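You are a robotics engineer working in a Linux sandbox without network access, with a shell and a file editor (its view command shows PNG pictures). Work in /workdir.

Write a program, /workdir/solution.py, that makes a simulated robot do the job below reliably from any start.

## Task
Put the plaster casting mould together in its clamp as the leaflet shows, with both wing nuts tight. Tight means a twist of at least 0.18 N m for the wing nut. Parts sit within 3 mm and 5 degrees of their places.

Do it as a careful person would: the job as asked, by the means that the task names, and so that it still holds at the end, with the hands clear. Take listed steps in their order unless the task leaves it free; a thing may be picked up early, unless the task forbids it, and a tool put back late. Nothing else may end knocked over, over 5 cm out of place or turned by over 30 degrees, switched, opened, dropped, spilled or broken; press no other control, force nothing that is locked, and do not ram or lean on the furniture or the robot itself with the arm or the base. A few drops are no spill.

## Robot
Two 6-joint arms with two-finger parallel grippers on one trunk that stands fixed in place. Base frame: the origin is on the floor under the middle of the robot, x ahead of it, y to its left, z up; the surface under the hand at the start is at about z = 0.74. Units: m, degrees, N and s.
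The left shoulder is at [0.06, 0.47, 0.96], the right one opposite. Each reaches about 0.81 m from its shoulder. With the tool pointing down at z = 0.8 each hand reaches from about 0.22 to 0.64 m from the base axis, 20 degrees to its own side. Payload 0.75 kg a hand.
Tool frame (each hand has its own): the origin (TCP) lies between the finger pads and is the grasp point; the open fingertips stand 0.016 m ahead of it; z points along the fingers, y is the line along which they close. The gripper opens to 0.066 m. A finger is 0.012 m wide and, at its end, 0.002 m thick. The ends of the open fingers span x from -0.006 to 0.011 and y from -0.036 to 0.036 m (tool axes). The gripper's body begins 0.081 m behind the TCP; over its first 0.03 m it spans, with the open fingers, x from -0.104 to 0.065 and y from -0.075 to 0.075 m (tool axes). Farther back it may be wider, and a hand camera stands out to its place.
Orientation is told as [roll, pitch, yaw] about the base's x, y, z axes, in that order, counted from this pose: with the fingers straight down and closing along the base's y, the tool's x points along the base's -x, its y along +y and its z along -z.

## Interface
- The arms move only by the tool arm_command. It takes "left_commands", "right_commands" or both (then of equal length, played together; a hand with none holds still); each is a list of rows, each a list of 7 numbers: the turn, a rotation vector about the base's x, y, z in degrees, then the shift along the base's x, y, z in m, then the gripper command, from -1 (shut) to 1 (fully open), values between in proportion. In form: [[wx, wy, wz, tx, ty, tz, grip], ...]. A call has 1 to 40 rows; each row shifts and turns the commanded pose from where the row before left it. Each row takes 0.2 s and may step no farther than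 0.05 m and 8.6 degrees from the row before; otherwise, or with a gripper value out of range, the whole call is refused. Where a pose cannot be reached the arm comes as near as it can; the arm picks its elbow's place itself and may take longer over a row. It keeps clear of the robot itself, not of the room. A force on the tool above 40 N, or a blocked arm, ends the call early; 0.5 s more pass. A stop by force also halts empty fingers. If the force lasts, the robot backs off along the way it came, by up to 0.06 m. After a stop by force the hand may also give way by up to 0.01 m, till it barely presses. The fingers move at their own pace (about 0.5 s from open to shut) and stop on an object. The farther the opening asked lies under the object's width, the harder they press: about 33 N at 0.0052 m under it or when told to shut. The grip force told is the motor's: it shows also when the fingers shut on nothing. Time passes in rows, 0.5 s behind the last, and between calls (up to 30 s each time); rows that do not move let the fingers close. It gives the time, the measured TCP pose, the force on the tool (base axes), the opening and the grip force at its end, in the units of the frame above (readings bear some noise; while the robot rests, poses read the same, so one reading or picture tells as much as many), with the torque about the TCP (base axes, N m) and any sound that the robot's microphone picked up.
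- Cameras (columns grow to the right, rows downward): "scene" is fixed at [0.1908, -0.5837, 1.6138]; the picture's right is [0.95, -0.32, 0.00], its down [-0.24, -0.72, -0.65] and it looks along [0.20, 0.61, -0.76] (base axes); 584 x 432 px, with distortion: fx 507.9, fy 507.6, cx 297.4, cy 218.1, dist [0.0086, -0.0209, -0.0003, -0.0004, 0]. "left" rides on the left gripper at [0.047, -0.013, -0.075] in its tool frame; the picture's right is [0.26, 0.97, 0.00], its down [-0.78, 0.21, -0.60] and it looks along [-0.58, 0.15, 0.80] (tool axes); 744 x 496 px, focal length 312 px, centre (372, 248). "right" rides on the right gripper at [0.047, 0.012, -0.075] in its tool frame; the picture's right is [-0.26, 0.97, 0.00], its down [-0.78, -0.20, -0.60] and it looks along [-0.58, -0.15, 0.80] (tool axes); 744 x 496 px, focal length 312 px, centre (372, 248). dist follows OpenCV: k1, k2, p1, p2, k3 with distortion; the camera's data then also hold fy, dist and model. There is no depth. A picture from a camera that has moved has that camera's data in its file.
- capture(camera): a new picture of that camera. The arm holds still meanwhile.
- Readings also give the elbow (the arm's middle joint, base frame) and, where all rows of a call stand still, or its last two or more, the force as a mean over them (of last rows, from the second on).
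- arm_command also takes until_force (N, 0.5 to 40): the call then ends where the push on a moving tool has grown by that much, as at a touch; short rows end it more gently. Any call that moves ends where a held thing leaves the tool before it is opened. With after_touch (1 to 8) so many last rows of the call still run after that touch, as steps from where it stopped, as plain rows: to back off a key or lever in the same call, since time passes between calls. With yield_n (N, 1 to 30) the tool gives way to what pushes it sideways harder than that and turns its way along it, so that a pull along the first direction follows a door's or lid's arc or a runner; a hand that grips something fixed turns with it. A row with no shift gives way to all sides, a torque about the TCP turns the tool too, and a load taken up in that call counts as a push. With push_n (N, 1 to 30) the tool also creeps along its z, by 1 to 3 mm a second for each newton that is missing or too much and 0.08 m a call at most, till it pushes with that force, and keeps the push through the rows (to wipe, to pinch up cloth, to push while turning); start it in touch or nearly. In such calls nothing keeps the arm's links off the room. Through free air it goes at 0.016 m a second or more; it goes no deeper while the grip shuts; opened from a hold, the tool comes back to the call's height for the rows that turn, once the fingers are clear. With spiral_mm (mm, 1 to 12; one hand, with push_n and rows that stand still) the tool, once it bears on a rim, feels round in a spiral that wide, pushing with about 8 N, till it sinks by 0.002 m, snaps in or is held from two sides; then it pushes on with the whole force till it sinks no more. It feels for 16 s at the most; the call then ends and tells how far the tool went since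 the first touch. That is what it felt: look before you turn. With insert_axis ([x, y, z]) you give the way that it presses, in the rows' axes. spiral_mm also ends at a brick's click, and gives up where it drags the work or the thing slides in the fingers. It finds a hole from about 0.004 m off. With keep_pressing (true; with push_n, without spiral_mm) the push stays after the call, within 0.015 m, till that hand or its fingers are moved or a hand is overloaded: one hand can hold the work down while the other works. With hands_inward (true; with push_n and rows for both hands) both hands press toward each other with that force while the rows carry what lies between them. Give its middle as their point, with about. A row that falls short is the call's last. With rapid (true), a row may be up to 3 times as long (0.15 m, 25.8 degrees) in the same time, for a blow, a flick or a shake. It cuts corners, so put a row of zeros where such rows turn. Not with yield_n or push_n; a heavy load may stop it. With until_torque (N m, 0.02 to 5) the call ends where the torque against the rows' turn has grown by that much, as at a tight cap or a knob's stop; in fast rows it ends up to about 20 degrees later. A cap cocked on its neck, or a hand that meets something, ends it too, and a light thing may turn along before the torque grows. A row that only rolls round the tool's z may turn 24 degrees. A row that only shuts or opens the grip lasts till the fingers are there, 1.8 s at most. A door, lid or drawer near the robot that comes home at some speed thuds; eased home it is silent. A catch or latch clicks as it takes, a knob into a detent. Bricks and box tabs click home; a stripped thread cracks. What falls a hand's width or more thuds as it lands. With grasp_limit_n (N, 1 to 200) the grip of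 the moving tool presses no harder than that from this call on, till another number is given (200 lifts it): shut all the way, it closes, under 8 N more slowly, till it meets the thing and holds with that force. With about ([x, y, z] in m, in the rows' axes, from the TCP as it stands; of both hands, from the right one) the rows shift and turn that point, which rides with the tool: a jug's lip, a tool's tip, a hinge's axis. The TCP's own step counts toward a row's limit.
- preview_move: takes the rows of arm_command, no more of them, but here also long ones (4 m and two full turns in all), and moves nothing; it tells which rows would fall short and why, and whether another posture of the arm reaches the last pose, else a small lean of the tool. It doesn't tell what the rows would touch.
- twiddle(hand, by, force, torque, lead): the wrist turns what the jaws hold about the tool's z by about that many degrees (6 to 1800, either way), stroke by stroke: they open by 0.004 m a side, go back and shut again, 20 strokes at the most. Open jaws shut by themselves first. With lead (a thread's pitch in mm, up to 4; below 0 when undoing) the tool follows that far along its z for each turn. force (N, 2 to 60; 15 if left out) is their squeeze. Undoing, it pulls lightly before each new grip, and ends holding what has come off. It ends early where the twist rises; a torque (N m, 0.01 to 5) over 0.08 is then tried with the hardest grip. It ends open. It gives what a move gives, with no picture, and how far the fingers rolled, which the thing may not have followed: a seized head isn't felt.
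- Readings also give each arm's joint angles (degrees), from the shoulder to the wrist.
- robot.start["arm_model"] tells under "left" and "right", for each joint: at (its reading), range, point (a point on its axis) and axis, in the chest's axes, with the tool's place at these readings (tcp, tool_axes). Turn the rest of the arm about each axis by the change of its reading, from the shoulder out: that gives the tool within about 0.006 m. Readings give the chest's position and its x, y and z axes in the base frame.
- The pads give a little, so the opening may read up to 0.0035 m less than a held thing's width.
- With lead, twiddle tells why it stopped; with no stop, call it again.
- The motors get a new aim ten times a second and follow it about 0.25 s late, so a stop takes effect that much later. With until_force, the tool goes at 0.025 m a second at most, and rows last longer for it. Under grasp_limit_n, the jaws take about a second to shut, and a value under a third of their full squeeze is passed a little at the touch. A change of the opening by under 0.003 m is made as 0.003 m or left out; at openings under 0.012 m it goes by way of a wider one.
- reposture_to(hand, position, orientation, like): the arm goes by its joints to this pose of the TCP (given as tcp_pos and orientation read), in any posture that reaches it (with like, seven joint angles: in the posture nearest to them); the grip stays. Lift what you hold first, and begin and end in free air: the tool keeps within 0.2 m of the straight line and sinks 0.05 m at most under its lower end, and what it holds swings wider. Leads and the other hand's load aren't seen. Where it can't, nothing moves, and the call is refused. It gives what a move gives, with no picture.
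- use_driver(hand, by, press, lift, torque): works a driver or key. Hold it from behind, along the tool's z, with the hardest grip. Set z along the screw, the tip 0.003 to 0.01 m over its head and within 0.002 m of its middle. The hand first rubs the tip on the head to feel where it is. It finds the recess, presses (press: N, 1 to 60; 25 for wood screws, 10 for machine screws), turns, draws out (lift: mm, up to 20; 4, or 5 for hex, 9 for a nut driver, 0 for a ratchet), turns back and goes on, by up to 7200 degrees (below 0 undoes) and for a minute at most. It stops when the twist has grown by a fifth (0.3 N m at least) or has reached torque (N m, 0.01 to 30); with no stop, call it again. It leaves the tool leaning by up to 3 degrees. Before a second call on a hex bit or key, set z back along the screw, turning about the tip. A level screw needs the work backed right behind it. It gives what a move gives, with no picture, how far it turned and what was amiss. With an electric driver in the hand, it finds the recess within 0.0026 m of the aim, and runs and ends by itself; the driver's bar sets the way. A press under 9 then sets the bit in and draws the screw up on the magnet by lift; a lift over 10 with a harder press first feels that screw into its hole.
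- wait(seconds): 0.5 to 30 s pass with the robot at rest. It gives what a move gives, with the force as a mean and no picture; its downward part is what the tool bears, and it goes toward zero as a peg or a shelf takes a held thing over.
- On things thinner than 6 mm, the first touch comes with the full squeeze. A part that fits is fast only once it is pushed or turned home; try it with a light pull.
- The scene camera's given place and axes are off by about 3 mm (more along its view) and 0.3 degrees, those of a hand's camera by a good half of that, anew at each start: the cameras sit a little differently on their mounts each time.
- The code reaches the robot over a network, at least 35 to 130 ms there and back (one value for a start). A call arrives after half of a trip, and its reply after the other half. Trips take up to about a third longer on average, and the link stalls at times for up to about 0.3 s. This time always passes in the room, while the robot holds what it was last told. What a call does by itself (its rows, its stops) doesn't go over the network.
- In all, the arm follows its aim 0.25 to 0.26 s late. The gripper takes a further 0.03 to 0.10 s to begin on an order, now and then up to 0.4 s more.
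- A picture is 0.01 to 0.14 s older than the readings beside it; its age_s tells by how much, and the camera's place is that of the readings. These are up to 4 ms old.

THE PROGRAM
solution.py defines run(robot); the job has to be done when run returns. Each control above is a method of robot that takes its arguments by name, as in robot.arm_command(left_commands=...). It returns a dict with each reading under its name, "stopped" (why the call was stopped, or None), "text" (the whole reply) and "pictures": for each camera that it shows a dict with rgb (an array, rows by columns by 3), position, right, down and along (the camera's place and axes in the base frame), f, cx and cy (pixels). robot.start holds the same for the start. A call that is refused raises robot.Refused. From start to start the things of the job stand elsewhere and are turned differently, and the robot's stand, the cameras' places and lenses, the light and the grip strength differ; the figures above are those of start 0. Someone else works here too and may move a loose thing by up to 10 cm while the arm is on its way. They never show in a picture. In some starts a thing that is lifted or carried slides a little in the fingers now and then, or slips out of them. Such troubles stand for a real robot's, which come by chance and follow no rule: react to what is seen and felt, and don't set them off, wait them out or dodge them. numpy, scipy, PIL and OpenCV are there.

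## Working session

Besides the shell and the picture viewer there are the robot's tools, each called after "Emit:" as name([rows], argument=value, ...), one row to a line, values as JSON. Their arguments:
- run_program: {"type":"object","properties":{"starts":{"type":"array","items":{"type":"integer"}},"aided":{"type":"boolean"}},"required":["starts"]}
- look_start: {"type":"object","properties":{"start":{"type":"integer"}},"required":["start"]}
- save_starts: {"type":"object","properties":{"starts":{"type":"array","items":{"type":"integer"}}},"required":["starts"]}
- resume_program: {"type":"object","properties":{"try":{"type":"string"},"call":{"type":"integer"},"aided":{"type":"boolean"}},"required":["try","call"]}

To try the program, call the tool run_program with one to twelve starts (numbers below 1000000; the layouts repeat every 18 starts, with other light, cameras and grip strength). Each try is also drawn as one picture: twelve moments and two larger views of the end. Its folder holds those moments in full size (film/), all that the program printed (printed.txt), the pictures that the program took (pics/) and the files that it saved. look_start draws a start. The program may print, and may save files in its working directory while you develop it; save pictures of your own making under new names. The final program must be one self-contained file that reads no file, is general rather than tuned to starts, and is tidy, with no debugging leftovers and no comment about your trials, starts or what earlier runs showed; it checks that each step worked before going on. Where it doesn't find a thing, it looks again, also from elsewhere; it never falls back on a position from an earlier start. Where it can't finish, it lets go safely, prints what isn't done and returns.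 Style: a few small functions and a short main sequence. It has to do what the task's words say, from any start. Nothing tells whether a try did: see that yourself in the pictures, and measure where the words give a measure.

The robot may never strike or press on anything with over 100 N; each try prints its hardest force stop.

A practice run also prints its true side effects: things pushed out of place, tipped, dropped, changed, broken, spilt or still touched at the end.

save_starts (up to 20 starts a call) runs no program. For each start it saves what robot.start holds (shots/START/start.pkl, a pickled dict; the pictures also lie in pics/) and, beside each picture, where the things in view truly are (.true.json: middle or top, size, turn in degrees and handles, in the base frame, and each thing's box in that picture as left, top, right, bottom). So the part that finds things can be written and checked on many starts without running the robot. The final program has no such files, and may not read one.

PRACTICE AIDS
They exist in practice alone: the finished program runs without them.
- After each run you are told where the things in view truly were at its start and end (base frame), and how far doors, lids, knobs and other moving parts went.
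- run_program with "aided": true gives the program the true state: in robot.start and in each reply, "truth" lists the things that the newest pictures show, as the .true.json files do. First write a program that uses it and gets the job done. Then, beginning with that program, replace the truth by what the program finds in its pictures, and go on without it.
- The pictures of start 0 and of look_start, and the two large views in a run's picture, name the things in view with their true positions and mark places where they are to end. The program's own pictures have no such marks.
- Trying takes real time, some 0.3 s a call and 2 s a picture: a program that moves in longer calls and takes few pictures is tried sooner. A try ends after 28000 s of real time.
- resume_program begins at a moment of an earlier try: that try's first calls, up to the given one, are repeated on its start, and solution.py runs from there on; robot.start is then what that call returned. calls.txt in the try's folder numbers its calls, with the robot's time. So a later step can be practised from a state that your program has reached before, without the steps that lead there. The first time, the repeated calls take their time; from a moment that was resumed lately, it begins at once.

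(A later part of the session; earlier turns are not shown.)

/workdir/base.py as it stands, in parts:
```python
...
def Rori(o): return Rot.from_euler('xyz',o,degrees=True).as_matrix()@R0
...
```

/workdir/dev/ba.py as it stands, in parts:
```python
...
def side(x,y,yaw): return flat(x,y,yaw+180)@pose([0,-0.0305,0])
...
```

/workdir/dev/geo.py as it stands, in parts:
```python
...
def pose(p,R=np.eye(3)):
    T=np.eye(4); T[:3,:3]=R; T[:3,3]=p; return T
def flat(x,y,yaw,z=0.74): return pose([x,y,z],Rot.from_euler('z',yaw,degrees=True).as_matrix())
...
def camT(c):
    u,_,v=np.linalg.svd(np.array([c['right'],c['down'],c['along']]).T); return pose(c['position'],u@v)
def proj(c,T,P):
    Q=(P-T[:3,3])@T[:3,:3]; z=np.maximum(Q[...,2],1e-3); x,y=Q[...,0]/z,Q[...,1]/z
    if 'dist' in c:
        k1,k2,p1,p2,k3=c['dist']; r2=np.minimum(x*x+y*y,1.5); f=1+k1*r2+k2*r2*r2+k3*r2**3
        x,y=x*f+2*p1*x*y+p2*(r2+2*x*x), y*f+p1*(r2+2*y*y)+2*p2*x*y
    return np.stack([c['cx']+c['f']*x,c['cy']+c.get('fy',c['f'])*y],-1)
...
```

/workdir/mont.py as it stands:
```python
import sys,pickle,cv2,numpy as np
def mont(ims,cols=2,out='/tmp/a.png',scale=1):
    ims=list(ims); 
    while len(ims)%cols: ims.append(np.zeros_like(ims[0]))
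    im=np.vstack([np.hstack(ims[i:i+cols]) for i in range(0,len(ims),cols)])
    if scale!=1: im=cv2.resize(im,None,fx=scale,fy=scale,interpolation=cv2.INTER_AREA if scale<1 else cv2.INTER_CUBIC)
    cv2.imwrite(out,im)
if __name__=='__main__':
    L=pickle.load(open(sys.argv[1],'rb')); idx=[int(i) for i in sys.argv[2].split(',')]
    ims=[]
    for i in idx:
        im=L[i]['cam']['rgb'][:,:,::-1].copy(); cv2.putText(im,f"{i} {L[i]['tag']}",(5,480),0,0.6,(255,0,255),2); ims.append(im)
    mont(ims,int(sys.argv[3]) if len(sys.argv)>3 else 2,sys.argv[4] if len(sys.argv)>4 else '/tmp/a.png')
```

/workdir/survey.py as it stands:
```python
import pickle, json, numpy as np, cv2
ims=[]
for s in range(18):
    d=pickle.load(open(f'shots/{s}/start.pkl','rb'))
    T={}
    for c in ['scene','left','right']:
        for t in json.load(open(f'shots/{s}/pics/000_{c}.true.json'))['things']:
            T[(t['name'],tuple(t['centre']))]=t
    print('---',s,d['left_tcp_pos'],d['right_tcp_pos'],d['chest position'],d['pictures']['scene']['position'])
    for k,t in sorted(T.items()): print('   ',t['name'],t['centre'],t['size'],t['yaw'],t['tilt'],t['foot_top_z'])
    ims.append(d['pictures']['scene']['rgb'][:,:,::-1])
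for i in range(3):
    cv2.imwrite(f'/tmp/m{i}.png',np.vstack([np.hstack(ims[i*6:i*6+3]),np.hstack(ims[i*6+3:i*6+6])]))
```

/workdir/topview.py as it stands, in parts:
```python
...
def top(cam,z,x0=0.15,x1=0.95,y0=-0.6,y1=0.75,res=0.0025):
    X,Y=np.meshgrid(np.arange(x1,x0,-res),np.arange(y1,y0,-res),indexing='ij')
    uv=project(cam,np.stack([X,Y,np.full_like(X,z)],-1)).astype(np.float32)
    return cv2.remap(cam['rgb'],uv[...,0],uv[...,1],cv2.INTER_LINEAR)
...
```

View /workdir/start0/pics/000_scene.png

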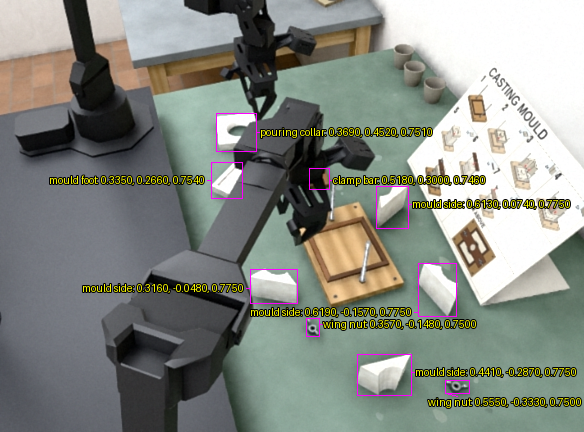

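```bash
cd /workdir; python -c "
import pickle,numpy as np
np.set_printoptions(linewidth=200,suppress=True)
H=pickle.load(open('runs/007_start0/h.pkl','rb'))
for d,a,b,f,t in H[::2]: print(round(d,1),(a-d)[[0,1,3,4,5,6]].round(2),(b-d)[[0,1,3,4,5,6]].round(2),f,t)
"; cat runs/007_start0/printed.txt | tail -20
```

```text
0.0 [-0.25 -0.92  2.03  0.89 -0.32 -0.39] [-0.25 -0.77  1.74  0.9  -0.17 -0.35] [-7.1, -4.6, -0.4] [-0.08, 0.06, -0.05]
0.2 [-0.44 -0.68  1.68  0.87 -0.43 -0.62] [-0.45 -0.57  1.44  0.9  -0.27 -0.75] [-9.1, -5.6, -0.5] [0.01, -0.11, -0.06]
0.4 [-0.46 -0.66  1.1   0.69 -0.29 -0.63] [-0.45 -0.67  1.04  0.7  -0.27 -0.75] [-5.6, -4.1, -0.1] [-0.03, -0.09, 0.09]
0.6 [-0.5  -0.9   1.11  0.99 -0.69 -0.73] [-0.45 -0.77  0.94  1.   -0.57 -0.75] [-1.8, -1.6, 1.1] [-0.02, -0.11, 0.01]
0.8 [-0.44 -0.68  1.38  0.71 -0.59 -0.58] [-0.45 -0.57  1.14  0.7  -0.37 -0.65] [-7.1, -4.6, -0.2] [-0.05, -0.11, 0.05]
1.0 [-0.59 -0.61  0.99  0.9  -0.5  -0.77] [-0.55 -0.57  0.94  1.   -0.47 -0.85] [-4.2, -2.9, -0.4] [0.02, -0.12, 0.01]
1.2 [-0.51 -0.75  0.84  0.93 -0.62 -0.68] [-0.55 -0.67  0.74  1.   -0.57 -0.75] [-0.3, 0.0, 2.1] [-0.04, -0.05, 0.0]
1.4 [-0.63 -0.85  1.05  0.87 -0.85 -0.92] [-0.65 -0.67  0.84  0.8  -0.77 -0.85] [2.0, 0.2, 2.0] [-0.13, 0.05, 0.09]
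1.6 [-0.61 -0.51  0.76  0.62 -0.3  -0.83] [-0.65 -0.47  0.74  0.6  -0.27 -0.95] [-2.1, -2.7, 0.7] [-0.03, -0.09, 0.08]
1.8 [-0.57 -0.68  1.02  0.71 -0.28 -0.75] [-0.55 -0.57  0.94  0.8  -0.27 -0.85] [-5.0, -3.2, 0.6] [0.05, -0.07, 0.04]
2.0 [-0.57 -0.91  1.1   0.55 -0.56 -0.75] [-0.55 -0.77  0.94  0.6  -0.37 -0.85] [1.7, 0.1, 2.1] [0.01, -0.05, 0.08]
1.9 [-0.46 -0.66  1.14  0.64 -0.32 -0.62] [-0.45 -0.57  1.04  0.7  -0.27 -0.75] [-4.0, -3.3, 0.0] [-0.01, -0.06, 0.06]
1.7 [-0.25 -0.43  1.3   0.83 -0.12 -0.4 ] [-0.25 -0.37  1.24  0.9  -0.07 -0.55] [-7.0, -4.5, -1.2] [0.04, -0.07, -0.01]
1.5 [-0.03 -0.31  1.5   0.72 -0.47 -0.23] [-0.05 -0.17  1.24  0.8  -0.27 -0.35] [-2.3, -3.0, 0.4] [-0.04, 0.1, -0.02]
1.3 [ 0.07 -0.1   1.26  0.87 -0.46 -0.17] [ 0.05  0.03  1.04  0.9  -0.37 -0.25] [1.3, 1.9, 0.4] [-0.01, 0.1, -0.05]
1.1 [ 0.14  0.11  1.14  0.78 -0.44 -0.21] [ 0.15  0.23  0.94  0.8  -0.37 -0.25] [-1.2, 0.4, 0.1] [0.02, 0.03, -0.1]
0.9 [-0.03  0.29  1.3   1.07 -0.34 -0.63] [-0.05  0.43  1.14  1.1  -0.27 -0.75] [-1.6, 0.3, -1.9] [-0.06, 0.07, -0.04]
0.7 [ 0.01  0.51  1.4   1.15 -0.2  -0.64] [ 0.05  0.63  1.24  1.1  -0.07 -0.65] [-3.0, -2.4, -3.2] [0.1, -0.01, -0.1]
0.5 [-0.17  0.65  1.55  1.31 -0.45 -0.87] [-0.15  0.73  1.44  1.4  -0.37 -1.05] [3.8, 3.8, -2.3] [-0.09, 0.06, -0.04]
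0.3 [ 0.02  0.76  1.38  1.02 -0.13 -0.68] [-0.05  0.83  1.24  1.1  -0.07 -0.85] [-1.7, -0.4, -3.8] [0.09, -0.03, -0.09]
0.1 [ 0.09  0.95  0.65  1.    0.15 -0.68] [ 0.05  1.03  0.54  1.    0.23 -0.75] [3.6, 2.6, -2.9] [-0.08, 0.08, -0.1]
-0.1 [-0.    1.1   0.81  1.31  0.09 -0.67] [-0.05  1.13  0.74  1.3   0.03 -0.75] [0.6, 1.2, -2.9] [0.06, -0.05, 0.01]
-0.3 [ 0.04  1.05  0.95  1.1  -0.09 -0.51] [ 0.05  1.13  0.84  1.2   0.03 -0.65] [3.5, 2.7, -2.4] [0.02, 0.06, -0.09]
-0.5 [ 0.06  1.05  1.1   0.99 -0.24 -0.51] [ 0.05  1.23  0.84  1.1  -0.07 -0.65] [4.0, 3.0, -1.7] [0.0, 0.14, -0.03]
-0.7 [ 0.    1.18  0.52  1.07  0.16 -0.77] [ 0.05  1.23  0.44  1.1   0.13 -0.75] [5.7, 3.9, -1.1] [0.03, 0.1, -0.08]
-0.9 [-0.19  1.23  0.9   1.33 -0.06 -0.93] [-0.25  1.33  0.64  1.4   0.13 -1.05] [1.4, 1.6, -3.2] [0.03, -0.09, -0.08]
-1.1 [-0.15  1.18  0.93  1.36 -0.31 -1.01] [-0.15  1.23  0.84  1.3  -0.27 -1.05] [4.0, 3.5, -1.1] [0.03, 0.11, -0.09]
-1.3 [-0.2   1.11  0.98  1.5  -0.05 -1.06] [-0.15  1.13  0.84  1.5   0.03 -1.05] [-1.3, -0.6, -3.0] [0.11, -0.08, -0.08]
-1.5 [-0.1   1.    1.17  1.06 -0.13 -0.9 ] [-0.15  1.13  1.04  1.1  -0.07 -0.95] [-0.2, 0.2, -2.6] [0.04, 0.04, -0.04]
-1.7 [-0.02  1.14  0.84  1.24  0.02 -0.8 ] [-0.05  1.23  0.64  1.3   0.23 -0.85] [1.0, 0.7, -3.0] [0.05, 0.1, -0.09]
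-1.9 [-0.16  1.06  0.77  1.46 -0.13 -1.05] [-0.15  1.23  0.64  1.4  -0.07 -1.05] [6.1, 3.6, -1.0] [0.02, 0.13, -0.06]
-2.0 [-0.07  1.    0.9   1.44 -0.17 -0.94] [-0.05  1.13  0.74  1.5  -0.07 -1.05] [3.2, 2.5, -2.7] [0.1, -0.07, -0.09]
-1.8 [-0.33  0.79  0.65  1.04 -0.15 -0.98] [-0.25  0.93  0.54  1.   -0.07 -0.95] [1.8, 1.0, -1.8] [0.0, -0.02, 0.03]
-1.6 [-0.48  0.56  0.58  1.07 -0.34 -1.14] [-0.45  0.73  0.44  1.1  -0.27 -1.15] [4.2, 2.3, 0.8] [-0.05, 0.06, 0.05]
-1.4 [-0.68  0.41  0.54  1.23 -0.47 -1.2 ] [-0.65  0.43  0.44  1.3  -0.37 -1.25] [1.7, 0.5, -0.6] [-0.01, -0.09, 0.07]
-1.2 [-0.68  0.19  0.53  1.1  -0.39 -1.09] [-0.65  0.23  0.44  1.1  -0.37 -1.15] [4.4, 2.8, 1.2] [-0.08, 0.09, 0.01]
-1.0 [-0.69  0.05  0.22  0.89 -0.35 -1.09] [-0.65  0.13  0.24  0.9  -0.37 -1.15] [4.0, 1.5, 2.5] [-0.06, 0.05, 0.07]
-0.8 [-0.69 -0.15  0.47  0.72 -0.63 -0.97] [-0.65 -0.07  0.44  0.7  -0.57 -0.95] [2.5, 0.8, 2.2] [-0.02, -0.09, 0.07]
-0.6 [-0.52 -0.39  0.71  0.79 -0.49 -1.03] [-0.55 -0.27  0.54  0.9  -0.37 -1.15] [1.0, -0.6, 0.6] [0.04, -0.07, 0.01]
-0.4 [-0.69 -0.65  0.72  0.97 -0.36 -1.13] [-0.65 -0.47  0.54  0.9  -0.27 -1.15] [1.7, 0.5, 1.5] [0.05, -0.02, 0.09]
-0.2 [-0.48 -0.56  0.78  0.63 -0.15 -0.93] [-0.45 -0.47  0.64  0.6  -0.07 -0.95] [-3.9, -2.5, 0.6] [-0.02, -0.1, 0.04]
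0.0 [-0.56 -0.55  0.63  0.85 -0.27 -0.99] [-0.55 -0.47  0.44  0.8  -0.17 -1.05] [1.9, 1.8, 1.5] [-0.11, 0.08, 0.07]
0.2 [-0.46 -0.68  0.74  0.85 -0.56 -0.77] [-0.45 -0.57  0.54  0.8  -0.37 -0.75] [1.6, 0.4, 2.1] [-0.01, 0.03, 0.05]
0.4 [-0.52 -0.64  0.7   0.74 -0.36 -0.77] [-0.55 -0.57  0.64  0.7  -0.37 -0.75] [3.6, 1.2, 1.8] [-0.13, 0.04, 0.07]
left q [ 22.5  -7.4   0.  110.    0.   77.4  22.5] dq [ 0.02  0.56  0.   -0.67  0.3   0.41  0.12] F [4.7, -2.5, 0.8] 0.0661 None 1.4
right q [33.1 35.6  0.  66.3  0.  58.2 23.1] dq [-0.25 -0.87  0.    1.84  0.8   0.03 -0.25] F [-6.6, -4.1, 0.3] 0.0661 None 3.3
[3.31469958e+01 3.55662376e+01 0.00000000e+00 6.62588371e+01
 9.54166404e-15 5.81749252e+01 2.31469958e+01]
plain [-0.61 -0.84  0.    0.78  0.91 -0.74 -1.35] [-0.64 -0.87  0.    1.02  0.94 -0.74 -1.45]
Traceback (most recent call last):
  File "solution.py", line 91, in run
    R.last=robot.arm_command(right_commands=rows_between('right',R.p,R.R,qs,1))
           ~~~~~~~~~~~~~~~~~^^^^^^^^^^^^^^^^^^^^^^^^^^^^^^^^^^^^^^^^^^^^^^^^^^^
Refused: row 2 steps farther than a row can; nothing moved
```

```bash
cd /workdir; python -c "
import json,glob,pickle
for s in (0,18,1,19,37,7,25):
    t=json.load(open(glob.glob(f'shots/{s}/pics/*scene.true.json')[0]))
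    t=t if isinstance(t,list) else t.get('things',t)
    print(s,[(x['name'][-6:],x.get('middle',x.get('top')),x.get('turn')) for x in t][:6])
    st=pickle.load(open(f'shots/{s}/start.pkl','rb')); print('   ',st['pictures']['scene']['position'],st['chest position'] if 'chest position' in st else [k for k in st])
"; cat shots/0/pics/*scene.true.json | head -60
```

```text
0 [('d foot', None, None), ('d side', None, None), ('d side', None, None), ('d side', None, None), ('d side', None, None), ('collar', None, None)]
    [ 0.1908 -0.5837  1.6138] [0.0, -0.0, 0.96]
18 [('d foot', None, None), ('d side', None, None), ('d side', None, None), ('d side', None, None), ('d side', None, None), ('collar', None, None)]
    [0.3424 0.8811 1.4822] [-0.0, -0.0, 0.9602]
1 [('d foot', None, None), ('d side', None, None), ('d side', None, None), ('d side', None, None), ('d side', None, None), ('collar', None, None)]
    [ 0.2111 -0.9629  1.7335] [0.0001, 0.0, 0.9601]
19 [('d foot', None, None), ('d side', None, None), ('d side', None, None), ('d side', None, None), ('d side', None, None), ('collar', None, None)]
    [ 0.4183 -0.6681  1.5737] [-0.0001, -0.0001, 0.96]
37 [('d foot', None, None), ('d side', None, None), ('d side', None, None), ('d side', None, None), ('d side', None, None), ('collar', None, None)]
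    [ 0.4116 -1.0276  1.6758] [0.0001, 0.0001, 0.96]
7 [('d foot', None, None), ('d side', None, None), ('d side', None, None), ('d side', None, None), ('d side', None, None), ('collar', None, None)]
    [0.4075 0.7295 1.6813] [0.0002, -0.0001, 0.9601]
25 [('d foot', None, None), ('d side', None, None), ('d side', None, None), ('d side', None, None), ('d side', None, None), ('collar', None, None)]
    [0.2544 0.6439 1.7213] [-0.0, -0.0001, 0.96]
{"time_s": 0.0, "things": [{"name": "mould foot", "centre": [0.335, 0.266, 0.754], "size": [0.112, 0.112, 0.029], "yaw": 130.0, "tilt": 0, "foot_top_z": [0.74, 0.769], "box": [211, 162, 242, 198]}, {"name": "mould side", "centre": [0.441, -0.287, 0.775], "size": [0.09, 0.029, 0.07], "yaw": 176.0, "tilt": 0, "foot_top_z": [0.74, 0.81], "box": [357, 354, 411, 395]}, {"name": "mould side", "centre": [0.316, -0.048, 0.775], "size": [0.09, 0.029, 0.07], "yaw": -31.0, "tilt": 0, "foot_top_z": [0.74, 0.81], "box": [250, 269, 297, 303]}, {"name": "mould side", "centre": [0.613, 0.074, 0.775], "size": [0.09, 0.029, 0.07], "yaw": 25.0, "tilt": 0, "foot_top_z": [0.74, 0.81], "box": [376, 186, 408, 228]}, {"name": "mould side", "centre": [0.619, -0.157, 0.775], "size": [0.09, 0.029, 0.07], "yaw": -78.0, "tilt": 0, "foot_top_z": [0.74, 0.81], "box": [418, 263, 456, 316]}, {"name": "pouring collar", "centre": [0.369, 0.452, 0.751], "size": [0.112, 0.112, 0.022], "yaw": 80.0, "tilt": 0, "foot_top_z": [0.74, 0.762], "box": [216, 113, 256, 151]}, {"name": "clamp bar", "centre": [0.518, 0.3, 0.746], "size": [0.206, 0.05, 0.012], "yaw": 78.0, "tilt": 0, "foot_top_z": [0.74, 0.752], "box": [309, 168, 329, 189]}, {"name": "wing nut", "centre": [0.555, -0.333, 0.75], "size": [0.04, 0.019, 0.021], "yaw": -33.0, "tilt": 0, "foot_top_z": [0.74, 0.761], "box":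 [445, 380, 469, 393]}, {"name": "wing nut", "centre": [0.357, -0.148, 0.75], "size": [0.04, 0.019, 0.021], "yaw": 101.0, "tilt": 0, "foot_top_z": [0.74, 0.761], "box": [306, 318, 319, 336]}]}
```

```bash
cd /workdir; cat > /tmp/m.py <<'E'
import sys; sys.path[:0]=['/workdir','/workdir/dev']
import pickle,numpy as np,cv2
from geo import *; from base import Rori; from mont import mont
np.set_printoptions(linewidth=200,suppress=True,precision=4)
ims=[]
for s in range(8):
    st=pickle.load(open(f'shots/{s}/start.pkl','rb'))
    for n in ('left','right'):
        c=st['pictures'][n]; T=pose(st[n+'_tcp_pos'],Rori(st[n+'_orientation'])); M=np.linalg.inv(T)@camT(c)
        print(s,n,M[:3,3]*1000,M[:3,2],M[:3,0],c['f'],c['cx'],c['cy'],c['rgb'].shape,st[n+'_gripper_width'])
    ims.append(st['pictures']['left']['rgb'][130:330,200:560,::-1])
print({k:v for k,v in c.items() if k!='rgb'}); print(st['arm_model']['left'])
mont(ims,4)
E
python /tmp/m.py
```

```text
0 left [ 47.6368 -12.0467 -75.0138] [-0.578   0.1539  0.8014] [0.2577 0.9662 0.0003] 311.6 372.0 248.0 (496, 744, 3) 0.0661
0 right [ 46.8579  11.4902 -75.6677] [-0.5789 -0.1515  0.8012] [-0.2541  0.9672 -0.0007] 311.6 372.0 248.0 (496, 744, 3) 0.0661
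1 left [ 47.4454 -12.0275 -74.743 ] [-0.5773  0.1529  0.8021] [ 0.2556  0.9668 -0.0004] 311.6 372.0 248.0 (496, 744, 3) 0.0659
1 right [ 46.4015  11.7023 -75.534 ] [-0.577  -0.1514  0.8026] [-0.2555  0.9668 -0.0013] 311.6 372.0 248.0 (496, 744, 3) 0.0659
2 left [ 46.3121 -12.4707 -74.9967] [-0.5769  0.1517  0.8026] [0.2552 0.9669 0.0006] 311.6 372.0 248.0 (496, 744, 3) 0.0659
2 right [ 48.054   13.0898 -75.8087] [-0.5765 -0.1527  0.8027] [-0.2568  0.9665 -0.0005] 311.6 372.0 248.0 (496, 744, 3) 0.0659
3 left [ 47.7125 -12.071  -75.2291] [-0.5778  0.1524  0.8018] [0.2552 0.9669 0.    ] 311.6 372.0 248.0 (496, 744, 3) 0.066
3 right [ 46.6484  11.5677 -75.6019] [-0.5761 -0.1531  0.8029] [-0.2578  0.9662 -0.0008] 311.6 372.0 248.0 (496, 744, 3) 0.066
4 left [ 47.7917 -13.2263 -75.0956] [-0.5766  0.1539  0.8024] [ 0.257   0.9664 -0.0007] 311.6 372.0 248.0 (496, 744, 3) 0.066
4 right [ 46.2313  13.1614 -75.8702] [-0.577  -0.1516  0.8025] [-0.2552  0.9669 -0.0008] 311.6 372.0 248.0 (496, 744, 3) 0.066
5 left [ 47.134  -13.3823 -74.6263] [-0.5775  0.1522  0.8021] [0.2569 0.9664 0.0017] 311.6 372.0 248.0 (496, 744, 3) 0.0661
5 right [ 46.5967  13.8278 -75.4368] [-0.5782 -0.1542  0.8012] [-0.2563  0.9666  0.0011] 311.6 372.0 248.0 (496, 744, 3) 0.0661
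6 left [ 46.9259 -13.1698 -75.1934] [-0.5772  0.153   0.8022] [0.2566 0.9665 0.0003] 311.6 372.0 248.0 (496, 744, 3) 0.0659
6 right [ 46.877   13.3707 -75.8523] [-0.5766 -0.153   0.8025] [-0.2551  0.9669  0.0011] 311.6 372.0 248.0 (496, 744, 3) 0.0659
7 left [ 47.6426 -12.3306 -74.5449] [-0.5765  0.1538  0.8025] [ 0.256   0.9667 -0.0014] 311.6 372.0 248.0 (496, 744, 3) 0.066
7 right [ 46.3257  11.7186 -75.7351] [-0.5762 -0.1516  0.8031] [-0.2547  0.967  -0.0003] 311.6 372.0 248.0 (496, 744, 3) 0.066
{'position': array([ 0.2912, -0.0896,  1.0899]), 'right': array([ 0.2495,  0.9682, -0.0193]), 'down': array([ 0.7838, -0.1902,  0.5911]), 'along': array([ 0.5687, -0.1626, -0.8063]), 'f': 311.6, 'cx': 372.0, 'cy': 248.0, 'age_s': 0.018}
{'at': [49.33, 2.96, 0.0, 72.58, 0.04, 105.73, 49.24], 'range': [[-175.0, 175.0], [-104.0, 70.0], [0.0, 0.0], [2.0, 178.0], [-175.0, 175.0], [-105.0, 126.0], [-175.0, 175.0]], 'point': [[0.06, 0.47, -0.048], [0.06, 0.47, 0.0], [0.06, 0.47, 0.0], [0.1089, 0.4131, 0.2965], [0.2351, 0.2663, 0.3465], [0.2982, 0.1928, 0.3714], [0.2966, 0.1945, 0.2667]], 'axis': [[0.0, 0.0, -1.0], [0.7584, 0.6517, 0.0], [0.0, 0.0, 0.0], [0.7584, 0.6517, 0.0], [-0.6311, 0.7344, -0.2497], [0.7586, 0.6516, -0.0007], [0.015, -0.0164, 0.9998]], 'slides': [False, False, False, False, False, False, False], 'tcp': [0.2953, 0.1961, 0.1718], 'tool_axes': [[-0.9999, 0.0008, 0.0142], [0.0011, 0.9999, 0.0163], [-0.0142, 0.0164, -0.9998]]}
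```

View /tmp/a.png

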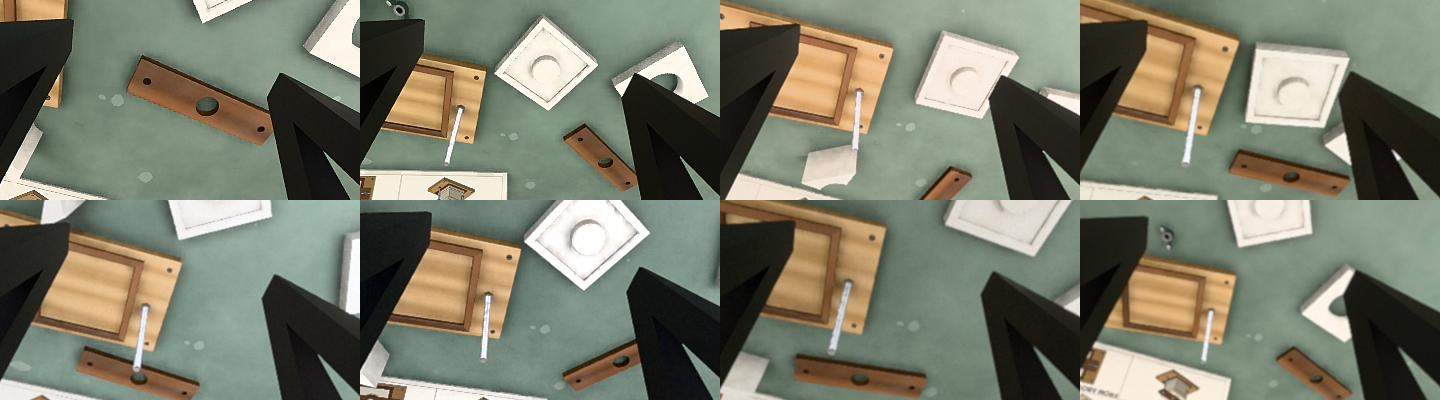

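```bash
mkdir -p /workdir/src /workdir/old; cd /workdir; rm dev/ba.pkl dev/ba2.pkl; mv dev/*.py old/; cp base.py topview.py survey.py old/; cp solution.py old/explore.py
cat > src/p1_shapes.py <<'E'
"""Put the casting mould together in its clamp and tighten both wing nuts.

Models of the parts are fitted to the edges in the pictures. The same fit calibrates the arms,
so every pick and every placing is steered by what the hand's camera has just seen.
Lengths are in mm and angles in degrees; heights count from the table top.
"""
from functools import lru_cache
from itertools import product

import cv2
import numpy as np
from numpy.linalg import inv, norm
from scipy.spatial.transform import Rotation

TABLE_HEIGHT = 740
TABLE, PLASTER, PINE, TEAK, STEEL, BLACK = range(6)


class Trouble(Exception):
    """A step that could not be done."""


# ---------------------------------------------------------------- poses

def unit(v):
    return v / np.maximum(norm(v, axis=-1, keepdims=True), 1e-12)


def shift(x=0.0, y=0.0, z=0.0):
    T = np.eye(4)
    T[:3, 3] = x, y, z
    return T


def twist(v):
    """The pose for a shift and a rotation vector."""
    T = shift(*v[:3])
    T[:3, :3] = cv2.Rodrigues(np.radians(v[3:]))[0]
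    return T


def untwist(T):
    return np.r_[T[:3, 3], Rotation.from_matrix(T[:3, :3]).as_rotvec(degrees=True)]


def turn(axis, angle):
    return twist(np.eye(6)[3 + "xyz".index(axis)] * angle)


def carry(T, points):
    return points @ T[:3, :3].T + T[:3, 3]


def lever(points):
    """How points move under a small twist about the origin."""
    swing = np.radians(np.cross(np.eye(3), points[..., None, :])).swapaxes(-1, -2)
    return np.concatenate([np.broadcast_to(np.eye(3), swing.shape), swing], -1)


def adjoint(T):
    """Takes a small twist in the frame T to one about the origin."""
    R = T[:3, :3]
    return np.block([[R, -lever(T[:3, 3])[:, 3:] @ R], [np.zeros((3, 3)), R]])


DOWN = turn("y", 180)


# ---------------------------------------------------------------- shapes

class Block:
    """A convex solid between two polygons, less its holes."""

    def __init__(self, low, high, stuff=None, holes=()):
        self.low, self.high = low, high = np.array(low, float), np.array(high, float)
        self.stuff, self.holes = stuff, holes
        caps = [np.cross(p, np.roll(p, -1, 0)).sum(0) for p in (low, high)]
        normals = unit(np.vstack([np.cross(np.roll(low, -1, 0) - low, high - low), *caps]))
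        on = np.vstack([low, low[0], high[0]])
        self.normals = normals * np.sign(((on - (low + high).mean(0) / 2) * normals).sum(1))[:, None]
        self.offsets = (self.normals * on).sum(1)

    def gap(self, points):
        """Roughly how far points lie outside the solid."""
        outside = (points @ self.normals.T - self.offsets).max(-1)
        return np.max([outside] + [-hole.gap(points) for hole in self.holes], 0)

    def span(self, origin, rays, grow=0.0):
        """Where rays enter and leave the solid, and the normals there."""
        slope = rays @ self.normals.T
        slope[np.abs(slope) < 1e-9] = 1e-9
        t = (self.offsets + grow - self.normals @ origin) / slope
        enter, leave = np.where(slope < 0, t, -1e4), np.where(slope > 0, t, 1e4)
        return enter.max(1), leave.min(1), self.normals[enter.argmax(1)], self.normals[leave.argmin(1)]

    def edges(self, step):
        """Rows of point, direction and, on a curved wall, the normals on either side."""
        k = len(self.low)
        pair = np.c_[self.normals[:k], np.roll(self.normals[:k], 1, 0)]
        curved = (pair[:, :3] * pair[:, 3:]).sum(1, keepdims=True) > 0.9
        start = np.vstack([self.low, self.high, self.low])
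        along = np.vstack([np.roll(self.low, -1, 0), np.roll(self.high, -1, 0), self.high]) - start
        counts = np.maximum(1, np.round(norm(along, axis=1) / step)).astype(int)
        i = np.repeat(np.arange(3 * k), counts)
        share = np.concatenate([(np.arange(n) + 0.5) / n for n in counts])[:, None]
        return np.c_[start[i] + share * along[i], unit(along)[i], np.vstack([0 * pair, 0 * pair, pair * curved])[i]]


class Shape:
    """Blocks, with points along their edges."""

    def __init__(self, *blocks, step=3.0):
        self.blocks = blocks
        rows = [(b, np.vstack([c.edges(step) for c in (b, *b.holes)])) for b in blocks]
        self.edges = np.vstack([e[b.gap(e[:, :3]) < 0.03] for b, e in rows])
        self.points = self.edges[:, :3]
        self.centre = (self.points.min(0) + self.points.max(0)) / 2
        self.radius = norm(self.points - self.centre, axis=1).max() + step

    def gap(self, points):
        points = points[norm(points - self.centre, axis=1) < self.radius + 30]
        return min(block.gap(points).min(initial=30) for block in self.blocks)


def rect(x0, x1, y0, y1, z):
    return [[x1, y0, z], [x1, y1, z], [x0, y1, z], [x0, y0, z]]


def box(x0, x1, y0, y1, z0, z1, stuff=BLACK, holes=()):
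    return Block(rect(x0, x1, y0, y1, z0), rect(x0, x1, y0, y1, z1), stuff, holes)


def square(a, b, z0, z1, stuff=None, holes=()):
    return Block(rect(-a, a, -a, a, z0), rect(-b, b, -b, b, z1), stuff, holes)


def cone(r0, r1, z0, z1, stuff=None, holes=(), x=0, y=0, n=32):
    a = np.arange(n) * 2 * np.pi / n
    low, high = (np.c_[x + r * np.cos(a), y + r * np.sin(a), np.full(n, z)] for r, z in ((r0, z0), (r1, z1)))
    return Block(low, high, stuff, holes)


BOARD_TOP, FOOT_FLOOR, SIDE_HEIGHT, COLLAR_RECESS, COLLAR_HEIGHT, BAR_HEIGHT = 17.2, 12, 70, 7, 22, 12
ROD_Y, ROD_TOP = 85, 145
WING = np.array([(9.8, 1), (14.4, 5.4), (19.6, 11.5), (19.4, 16.3), (18.5, 18.4), (15.8, 20.3), (10.8, 18.6), (7.1, 10.7)])
SHAPES = {
    "clamp": Shape(
        box(-77.8, 77.8, -115, 115, 0, BOARD_TOP, PINE),
        square(67.6, 67.6, BOARD_TOP, 23.3, TEAK, [square(57, 57, BOARD_TOP, 21.4), square(57, 58.9, 21.4, 23.3)]),
        *[cone(3.6, 3.6, 26, ROD_TOP - 0.4, STEEL, y=y, n=24) for y in (ROD_Y, -ROD_Y)],
        *[cone(6.8, 6.8, BOARD_TOP, 26, STEEL, y=y, n=6) for y in (ROD_Y, -ROD_Y)], step=4),
    "foot": Shape(
        square(56, 56, 0, 19, PLASTER, [square(45.5, 45.5, FOOT_FLOOR, 17), square(45.5, 47.5, 17, 19)]),
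        cone(21, 21, FOOT_FLOOR, 27, PLASTER), cone(21, 19, 27, 29, PLASTER)),
    "side": Shape(Block(
        [(45, 45, 0), (-45, 45, 0), (-15.6, 15.6, 0), (15.6, 15.6, 0)],
        [(45, 45, SIDE_HEIGHT), (-45, 45, SIDE_HEIGHT), (-21.9, 21.9, SIDE_HEIGHT), (21.9, 21.9, SIDE_HEIGHT)],
        PLASTER, [cone(22, 31, 0, SIDE_HEIGHT)])),
    "collar": Shape(square(56, 56, 0, COLLAR_HEIGHT, PLASTER, [
        square(47.5, 45.5, 0, 2), square(45.5, 45.5, 2, COLLAR_RECESS), cone(30, 33.6, COLLAR_RECESS, COLLAR_HEIGHT)])),
    "bar": Shape(box(-25, 25, -103, 103, 0, BAR_HEIGHT, TEAK, [
        cone(15, 15, 0, BAR_HEIGHT), *[cone(5, 5, 0, BAR_HEIGHT, y=y, n=16) for y in (ROD_Y, -ROD_Y)]])),
    "nut": Shape(
        cone(9.6, 7.6, 0, 10.6, STEEL, [cone(4.4, 4.4, 0, 10.6, n=16)], n=24),
        *[Block(*(np.c_[np.full(len(WING), x), s * WING[:, 0], WING[:, 1]] for x in (-1.8, 1.8)), STEEL)
          for s in (1, -1)], step=2),
}
E
cat > /tmp/m.py <<'E'
import sys; sys.path[:0]=['/workdir']
import pickle,numpy as np,cv2
from mont import mont
ims=[]
for s in (0,1,2,3,7,8,12,13,25):
    st=pickle.load(open(f'shots/{s}/start.pkl','rb')); ims.append(cv2.resize(st['pictures']['scene']['rgb'][:,:,::-1],(584,432)))
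mont(ims,3)
E
python /tmp/m.py; python -c "
exec(open('/workdir/src/p1_shapes.py').read())
for k,v in SHAPES.items(): print(k,len(v.edges),v.centre,v.radius)"
```

```text
clamp 2752 [ 0.   0.  72.3] 159.559835754606
foot 1140 [ 0.   0.  14.5] 83.24238454693241
side 459 [ 0.  30.3 35. ] 60.981755327436076
collar 1112 [ 0.  0. 11.] 82.75523781660785
bar 744 [0. 0. 6.] 109.0860499783077
nut 408 [ 0.    0.   10.15] 22.371364706371537
```

View /tmp/a.png

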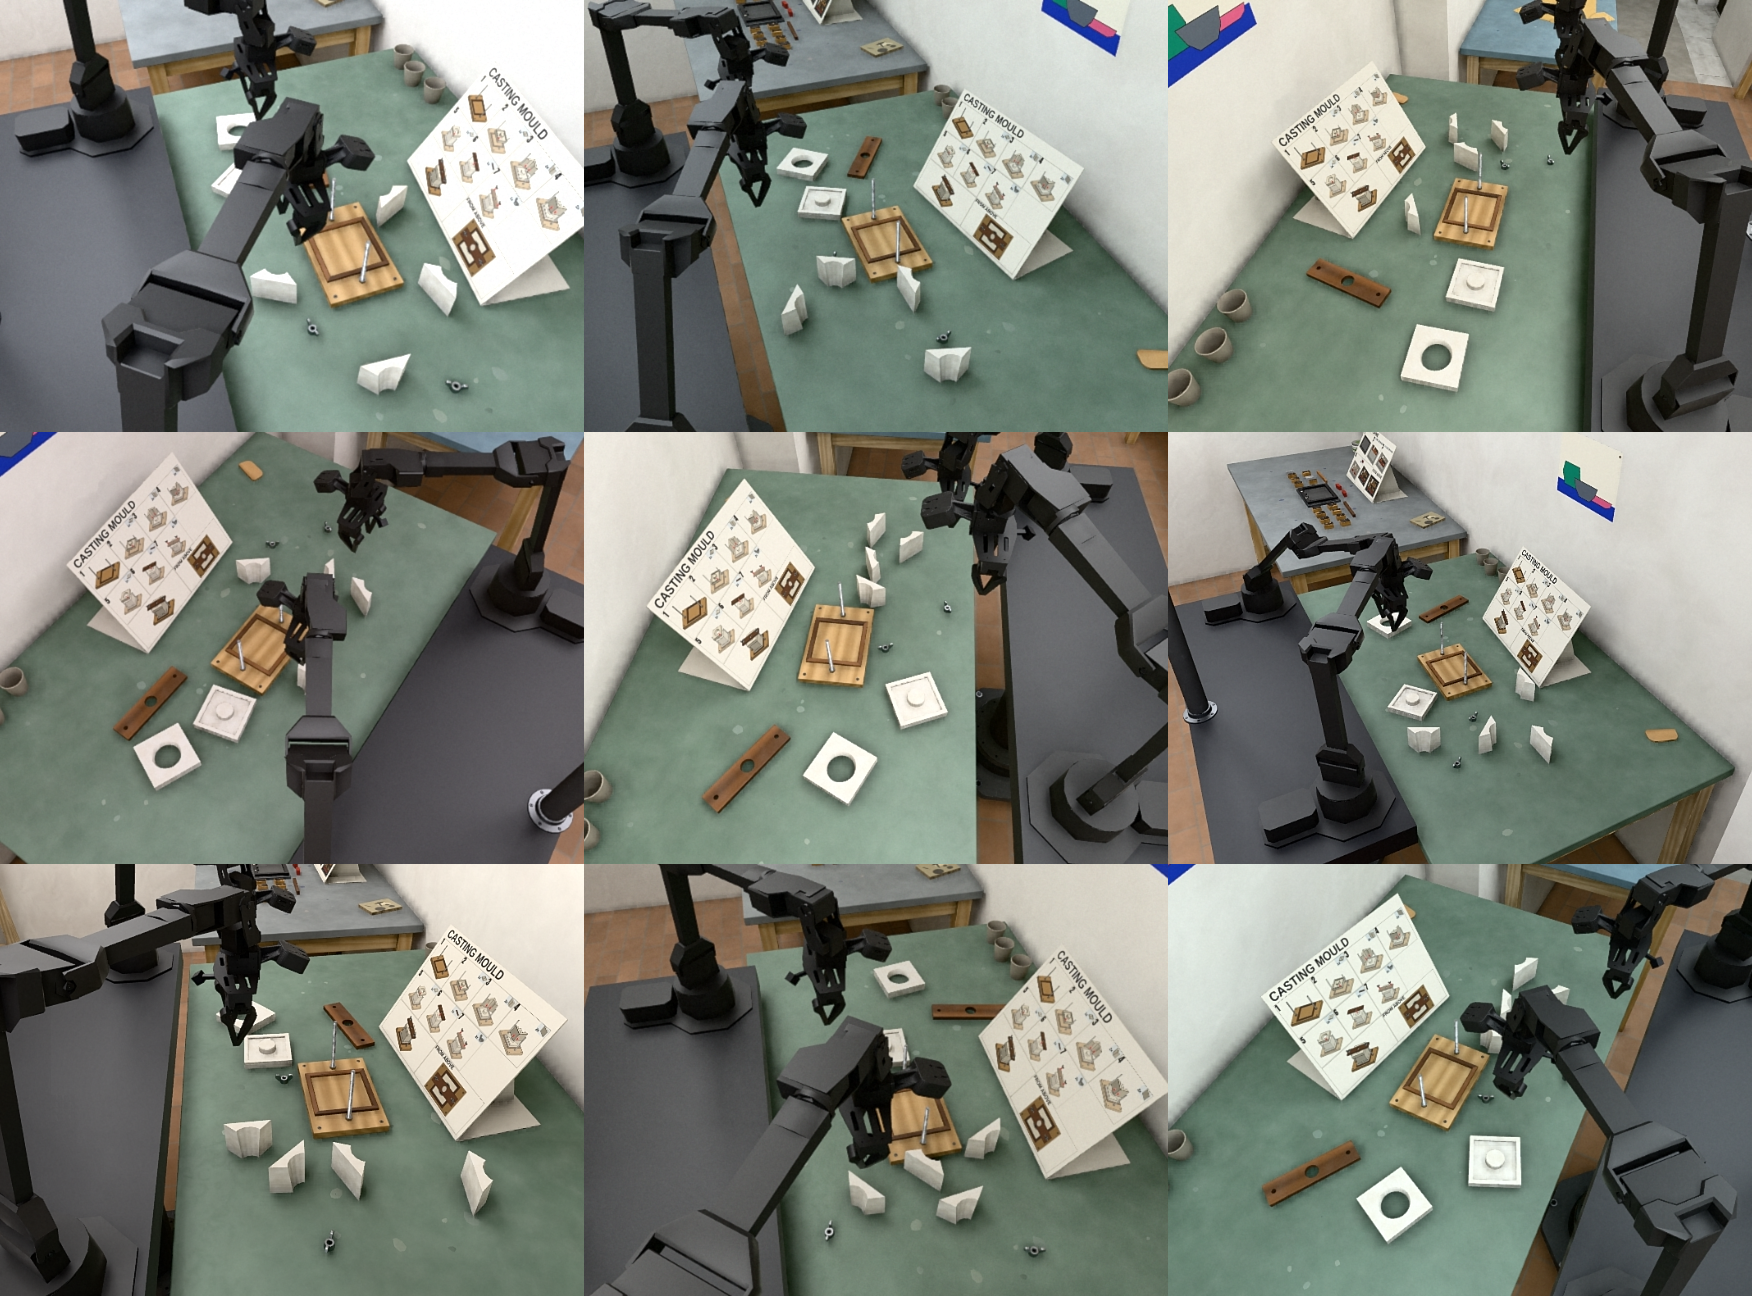

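```bash
cd /workdir; cat > /tmp/m.py <<'E'
import sys; sys.path[:0]=['/workdir','/workdir/old']
import pickle,numpy as np,cv2
from geo import *
from scipy.optimize import least_squares
C={0:[(408,160),(480,305),None,(490,65)],1:[(914,188),(1018,279),(1083,168),(960,88)],2:[(1355,238),(1426,142),(1372,62),(1272,151)],3:[(148,653),(232,540),(171,453),(68,561)],7:[(749,690),(815,568),(745,479),(647,606)],8:[(1483,607),(1543,686),(1589,606),(1523,546)],12:[(379,1015),(457,1140),(567,1018),(446,925)],25:[(1345,1100),(1449,1001),(1401,895),(1261,994)]}
order=(0,1,2,3,7,8,12,13,25)
for s,pts in C.items():
    k=order.index(s); off=np.array([584*(k%3),432*(k//3)])
    c=pickle.load(open(f'shots/{s}/start.pkl','rb'))['pictures']['scene']; T=camT(c); print(c['rgb'].shape,end=' ')
    def res(v):
        x,y,yaw,w,h,lean=v; L=np.radians(lean)
        P=np.array([[0,w/2,0],[0,-w/2,0],[h*np.sin(L),-w/2,h*np.cos(L)],[h*np.sin(L),w/2,h*np.cos(L)]]); F=flat(x,y,yaw)
        uv=proj(c,T,P@F[:3,:3].T+F[:3,3])
        return np.concatenate([uv[i]-(np.array(p)-off) for i,p in enumerate(pts) if p])
    r=least_squares(res,[.75,0,0,.38,.28,20]); print(s,r.x.round(3),r.fun.round(1))
E
python /tmp/m.py
```

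```text
(432, 584, 3) 0 [ 7.2200e-01  4.0000e-03 -7.0590e+00  4.2400e-01  2.9000e-01  2.9242e+01] [ 0.  0.  0.  0.  0. -0.]
(432, 584, 3) 1 [ 0.783  0.033 13.062  0.419  0.298 26.353] [ 0.2 -0.4 -0.1  0.4  0.1 -0.4 -0.2  0.5]
(432, 584, 3) 2 [ 0.738 -0.068 -6.831  0.453  0.289 32.803] [-0.1  0.8  0.  -0.8 -0.2  0.8  0.2 -0.8]
(432, 584, 3) 3 [ 0.797 -0.096  5.821  0.417  0.301 30.01 ] [ 0.5 -2.1 -0.2  1.7  0.4 -1.4 -0.7  1.8]
(432, 584, 3) 7 [  0.733   0.039 -11.253   0.419   0.3    29.916] [ 0.   0.3 -0.  -0.2  0.   0.2  0.  -0.2]
(432, 584, 3) 8 [ 7.6800e-01  1.0000e-02 -4.2740e+00  4.5500e-01  2.8300e-01  2.9615e+01] [ 1.1  2.7 -1.2 -2.6  1.3  2.6 -1.2 -2.8]
(432, 584, 3) 12 [ 0.733  0.036  5.197  0.46   0.297 30.3  ] [-1.1  3.   0.7 -2.7 -0.4  3.   0.7 -3.7]
(432, 584, 3) 25 [  0.729   0.051 -12.16    0.406   0.307  28.562] [-2.   0.9  1.4 -0.1 -1.6 -0.5  2.  -0.2]
```

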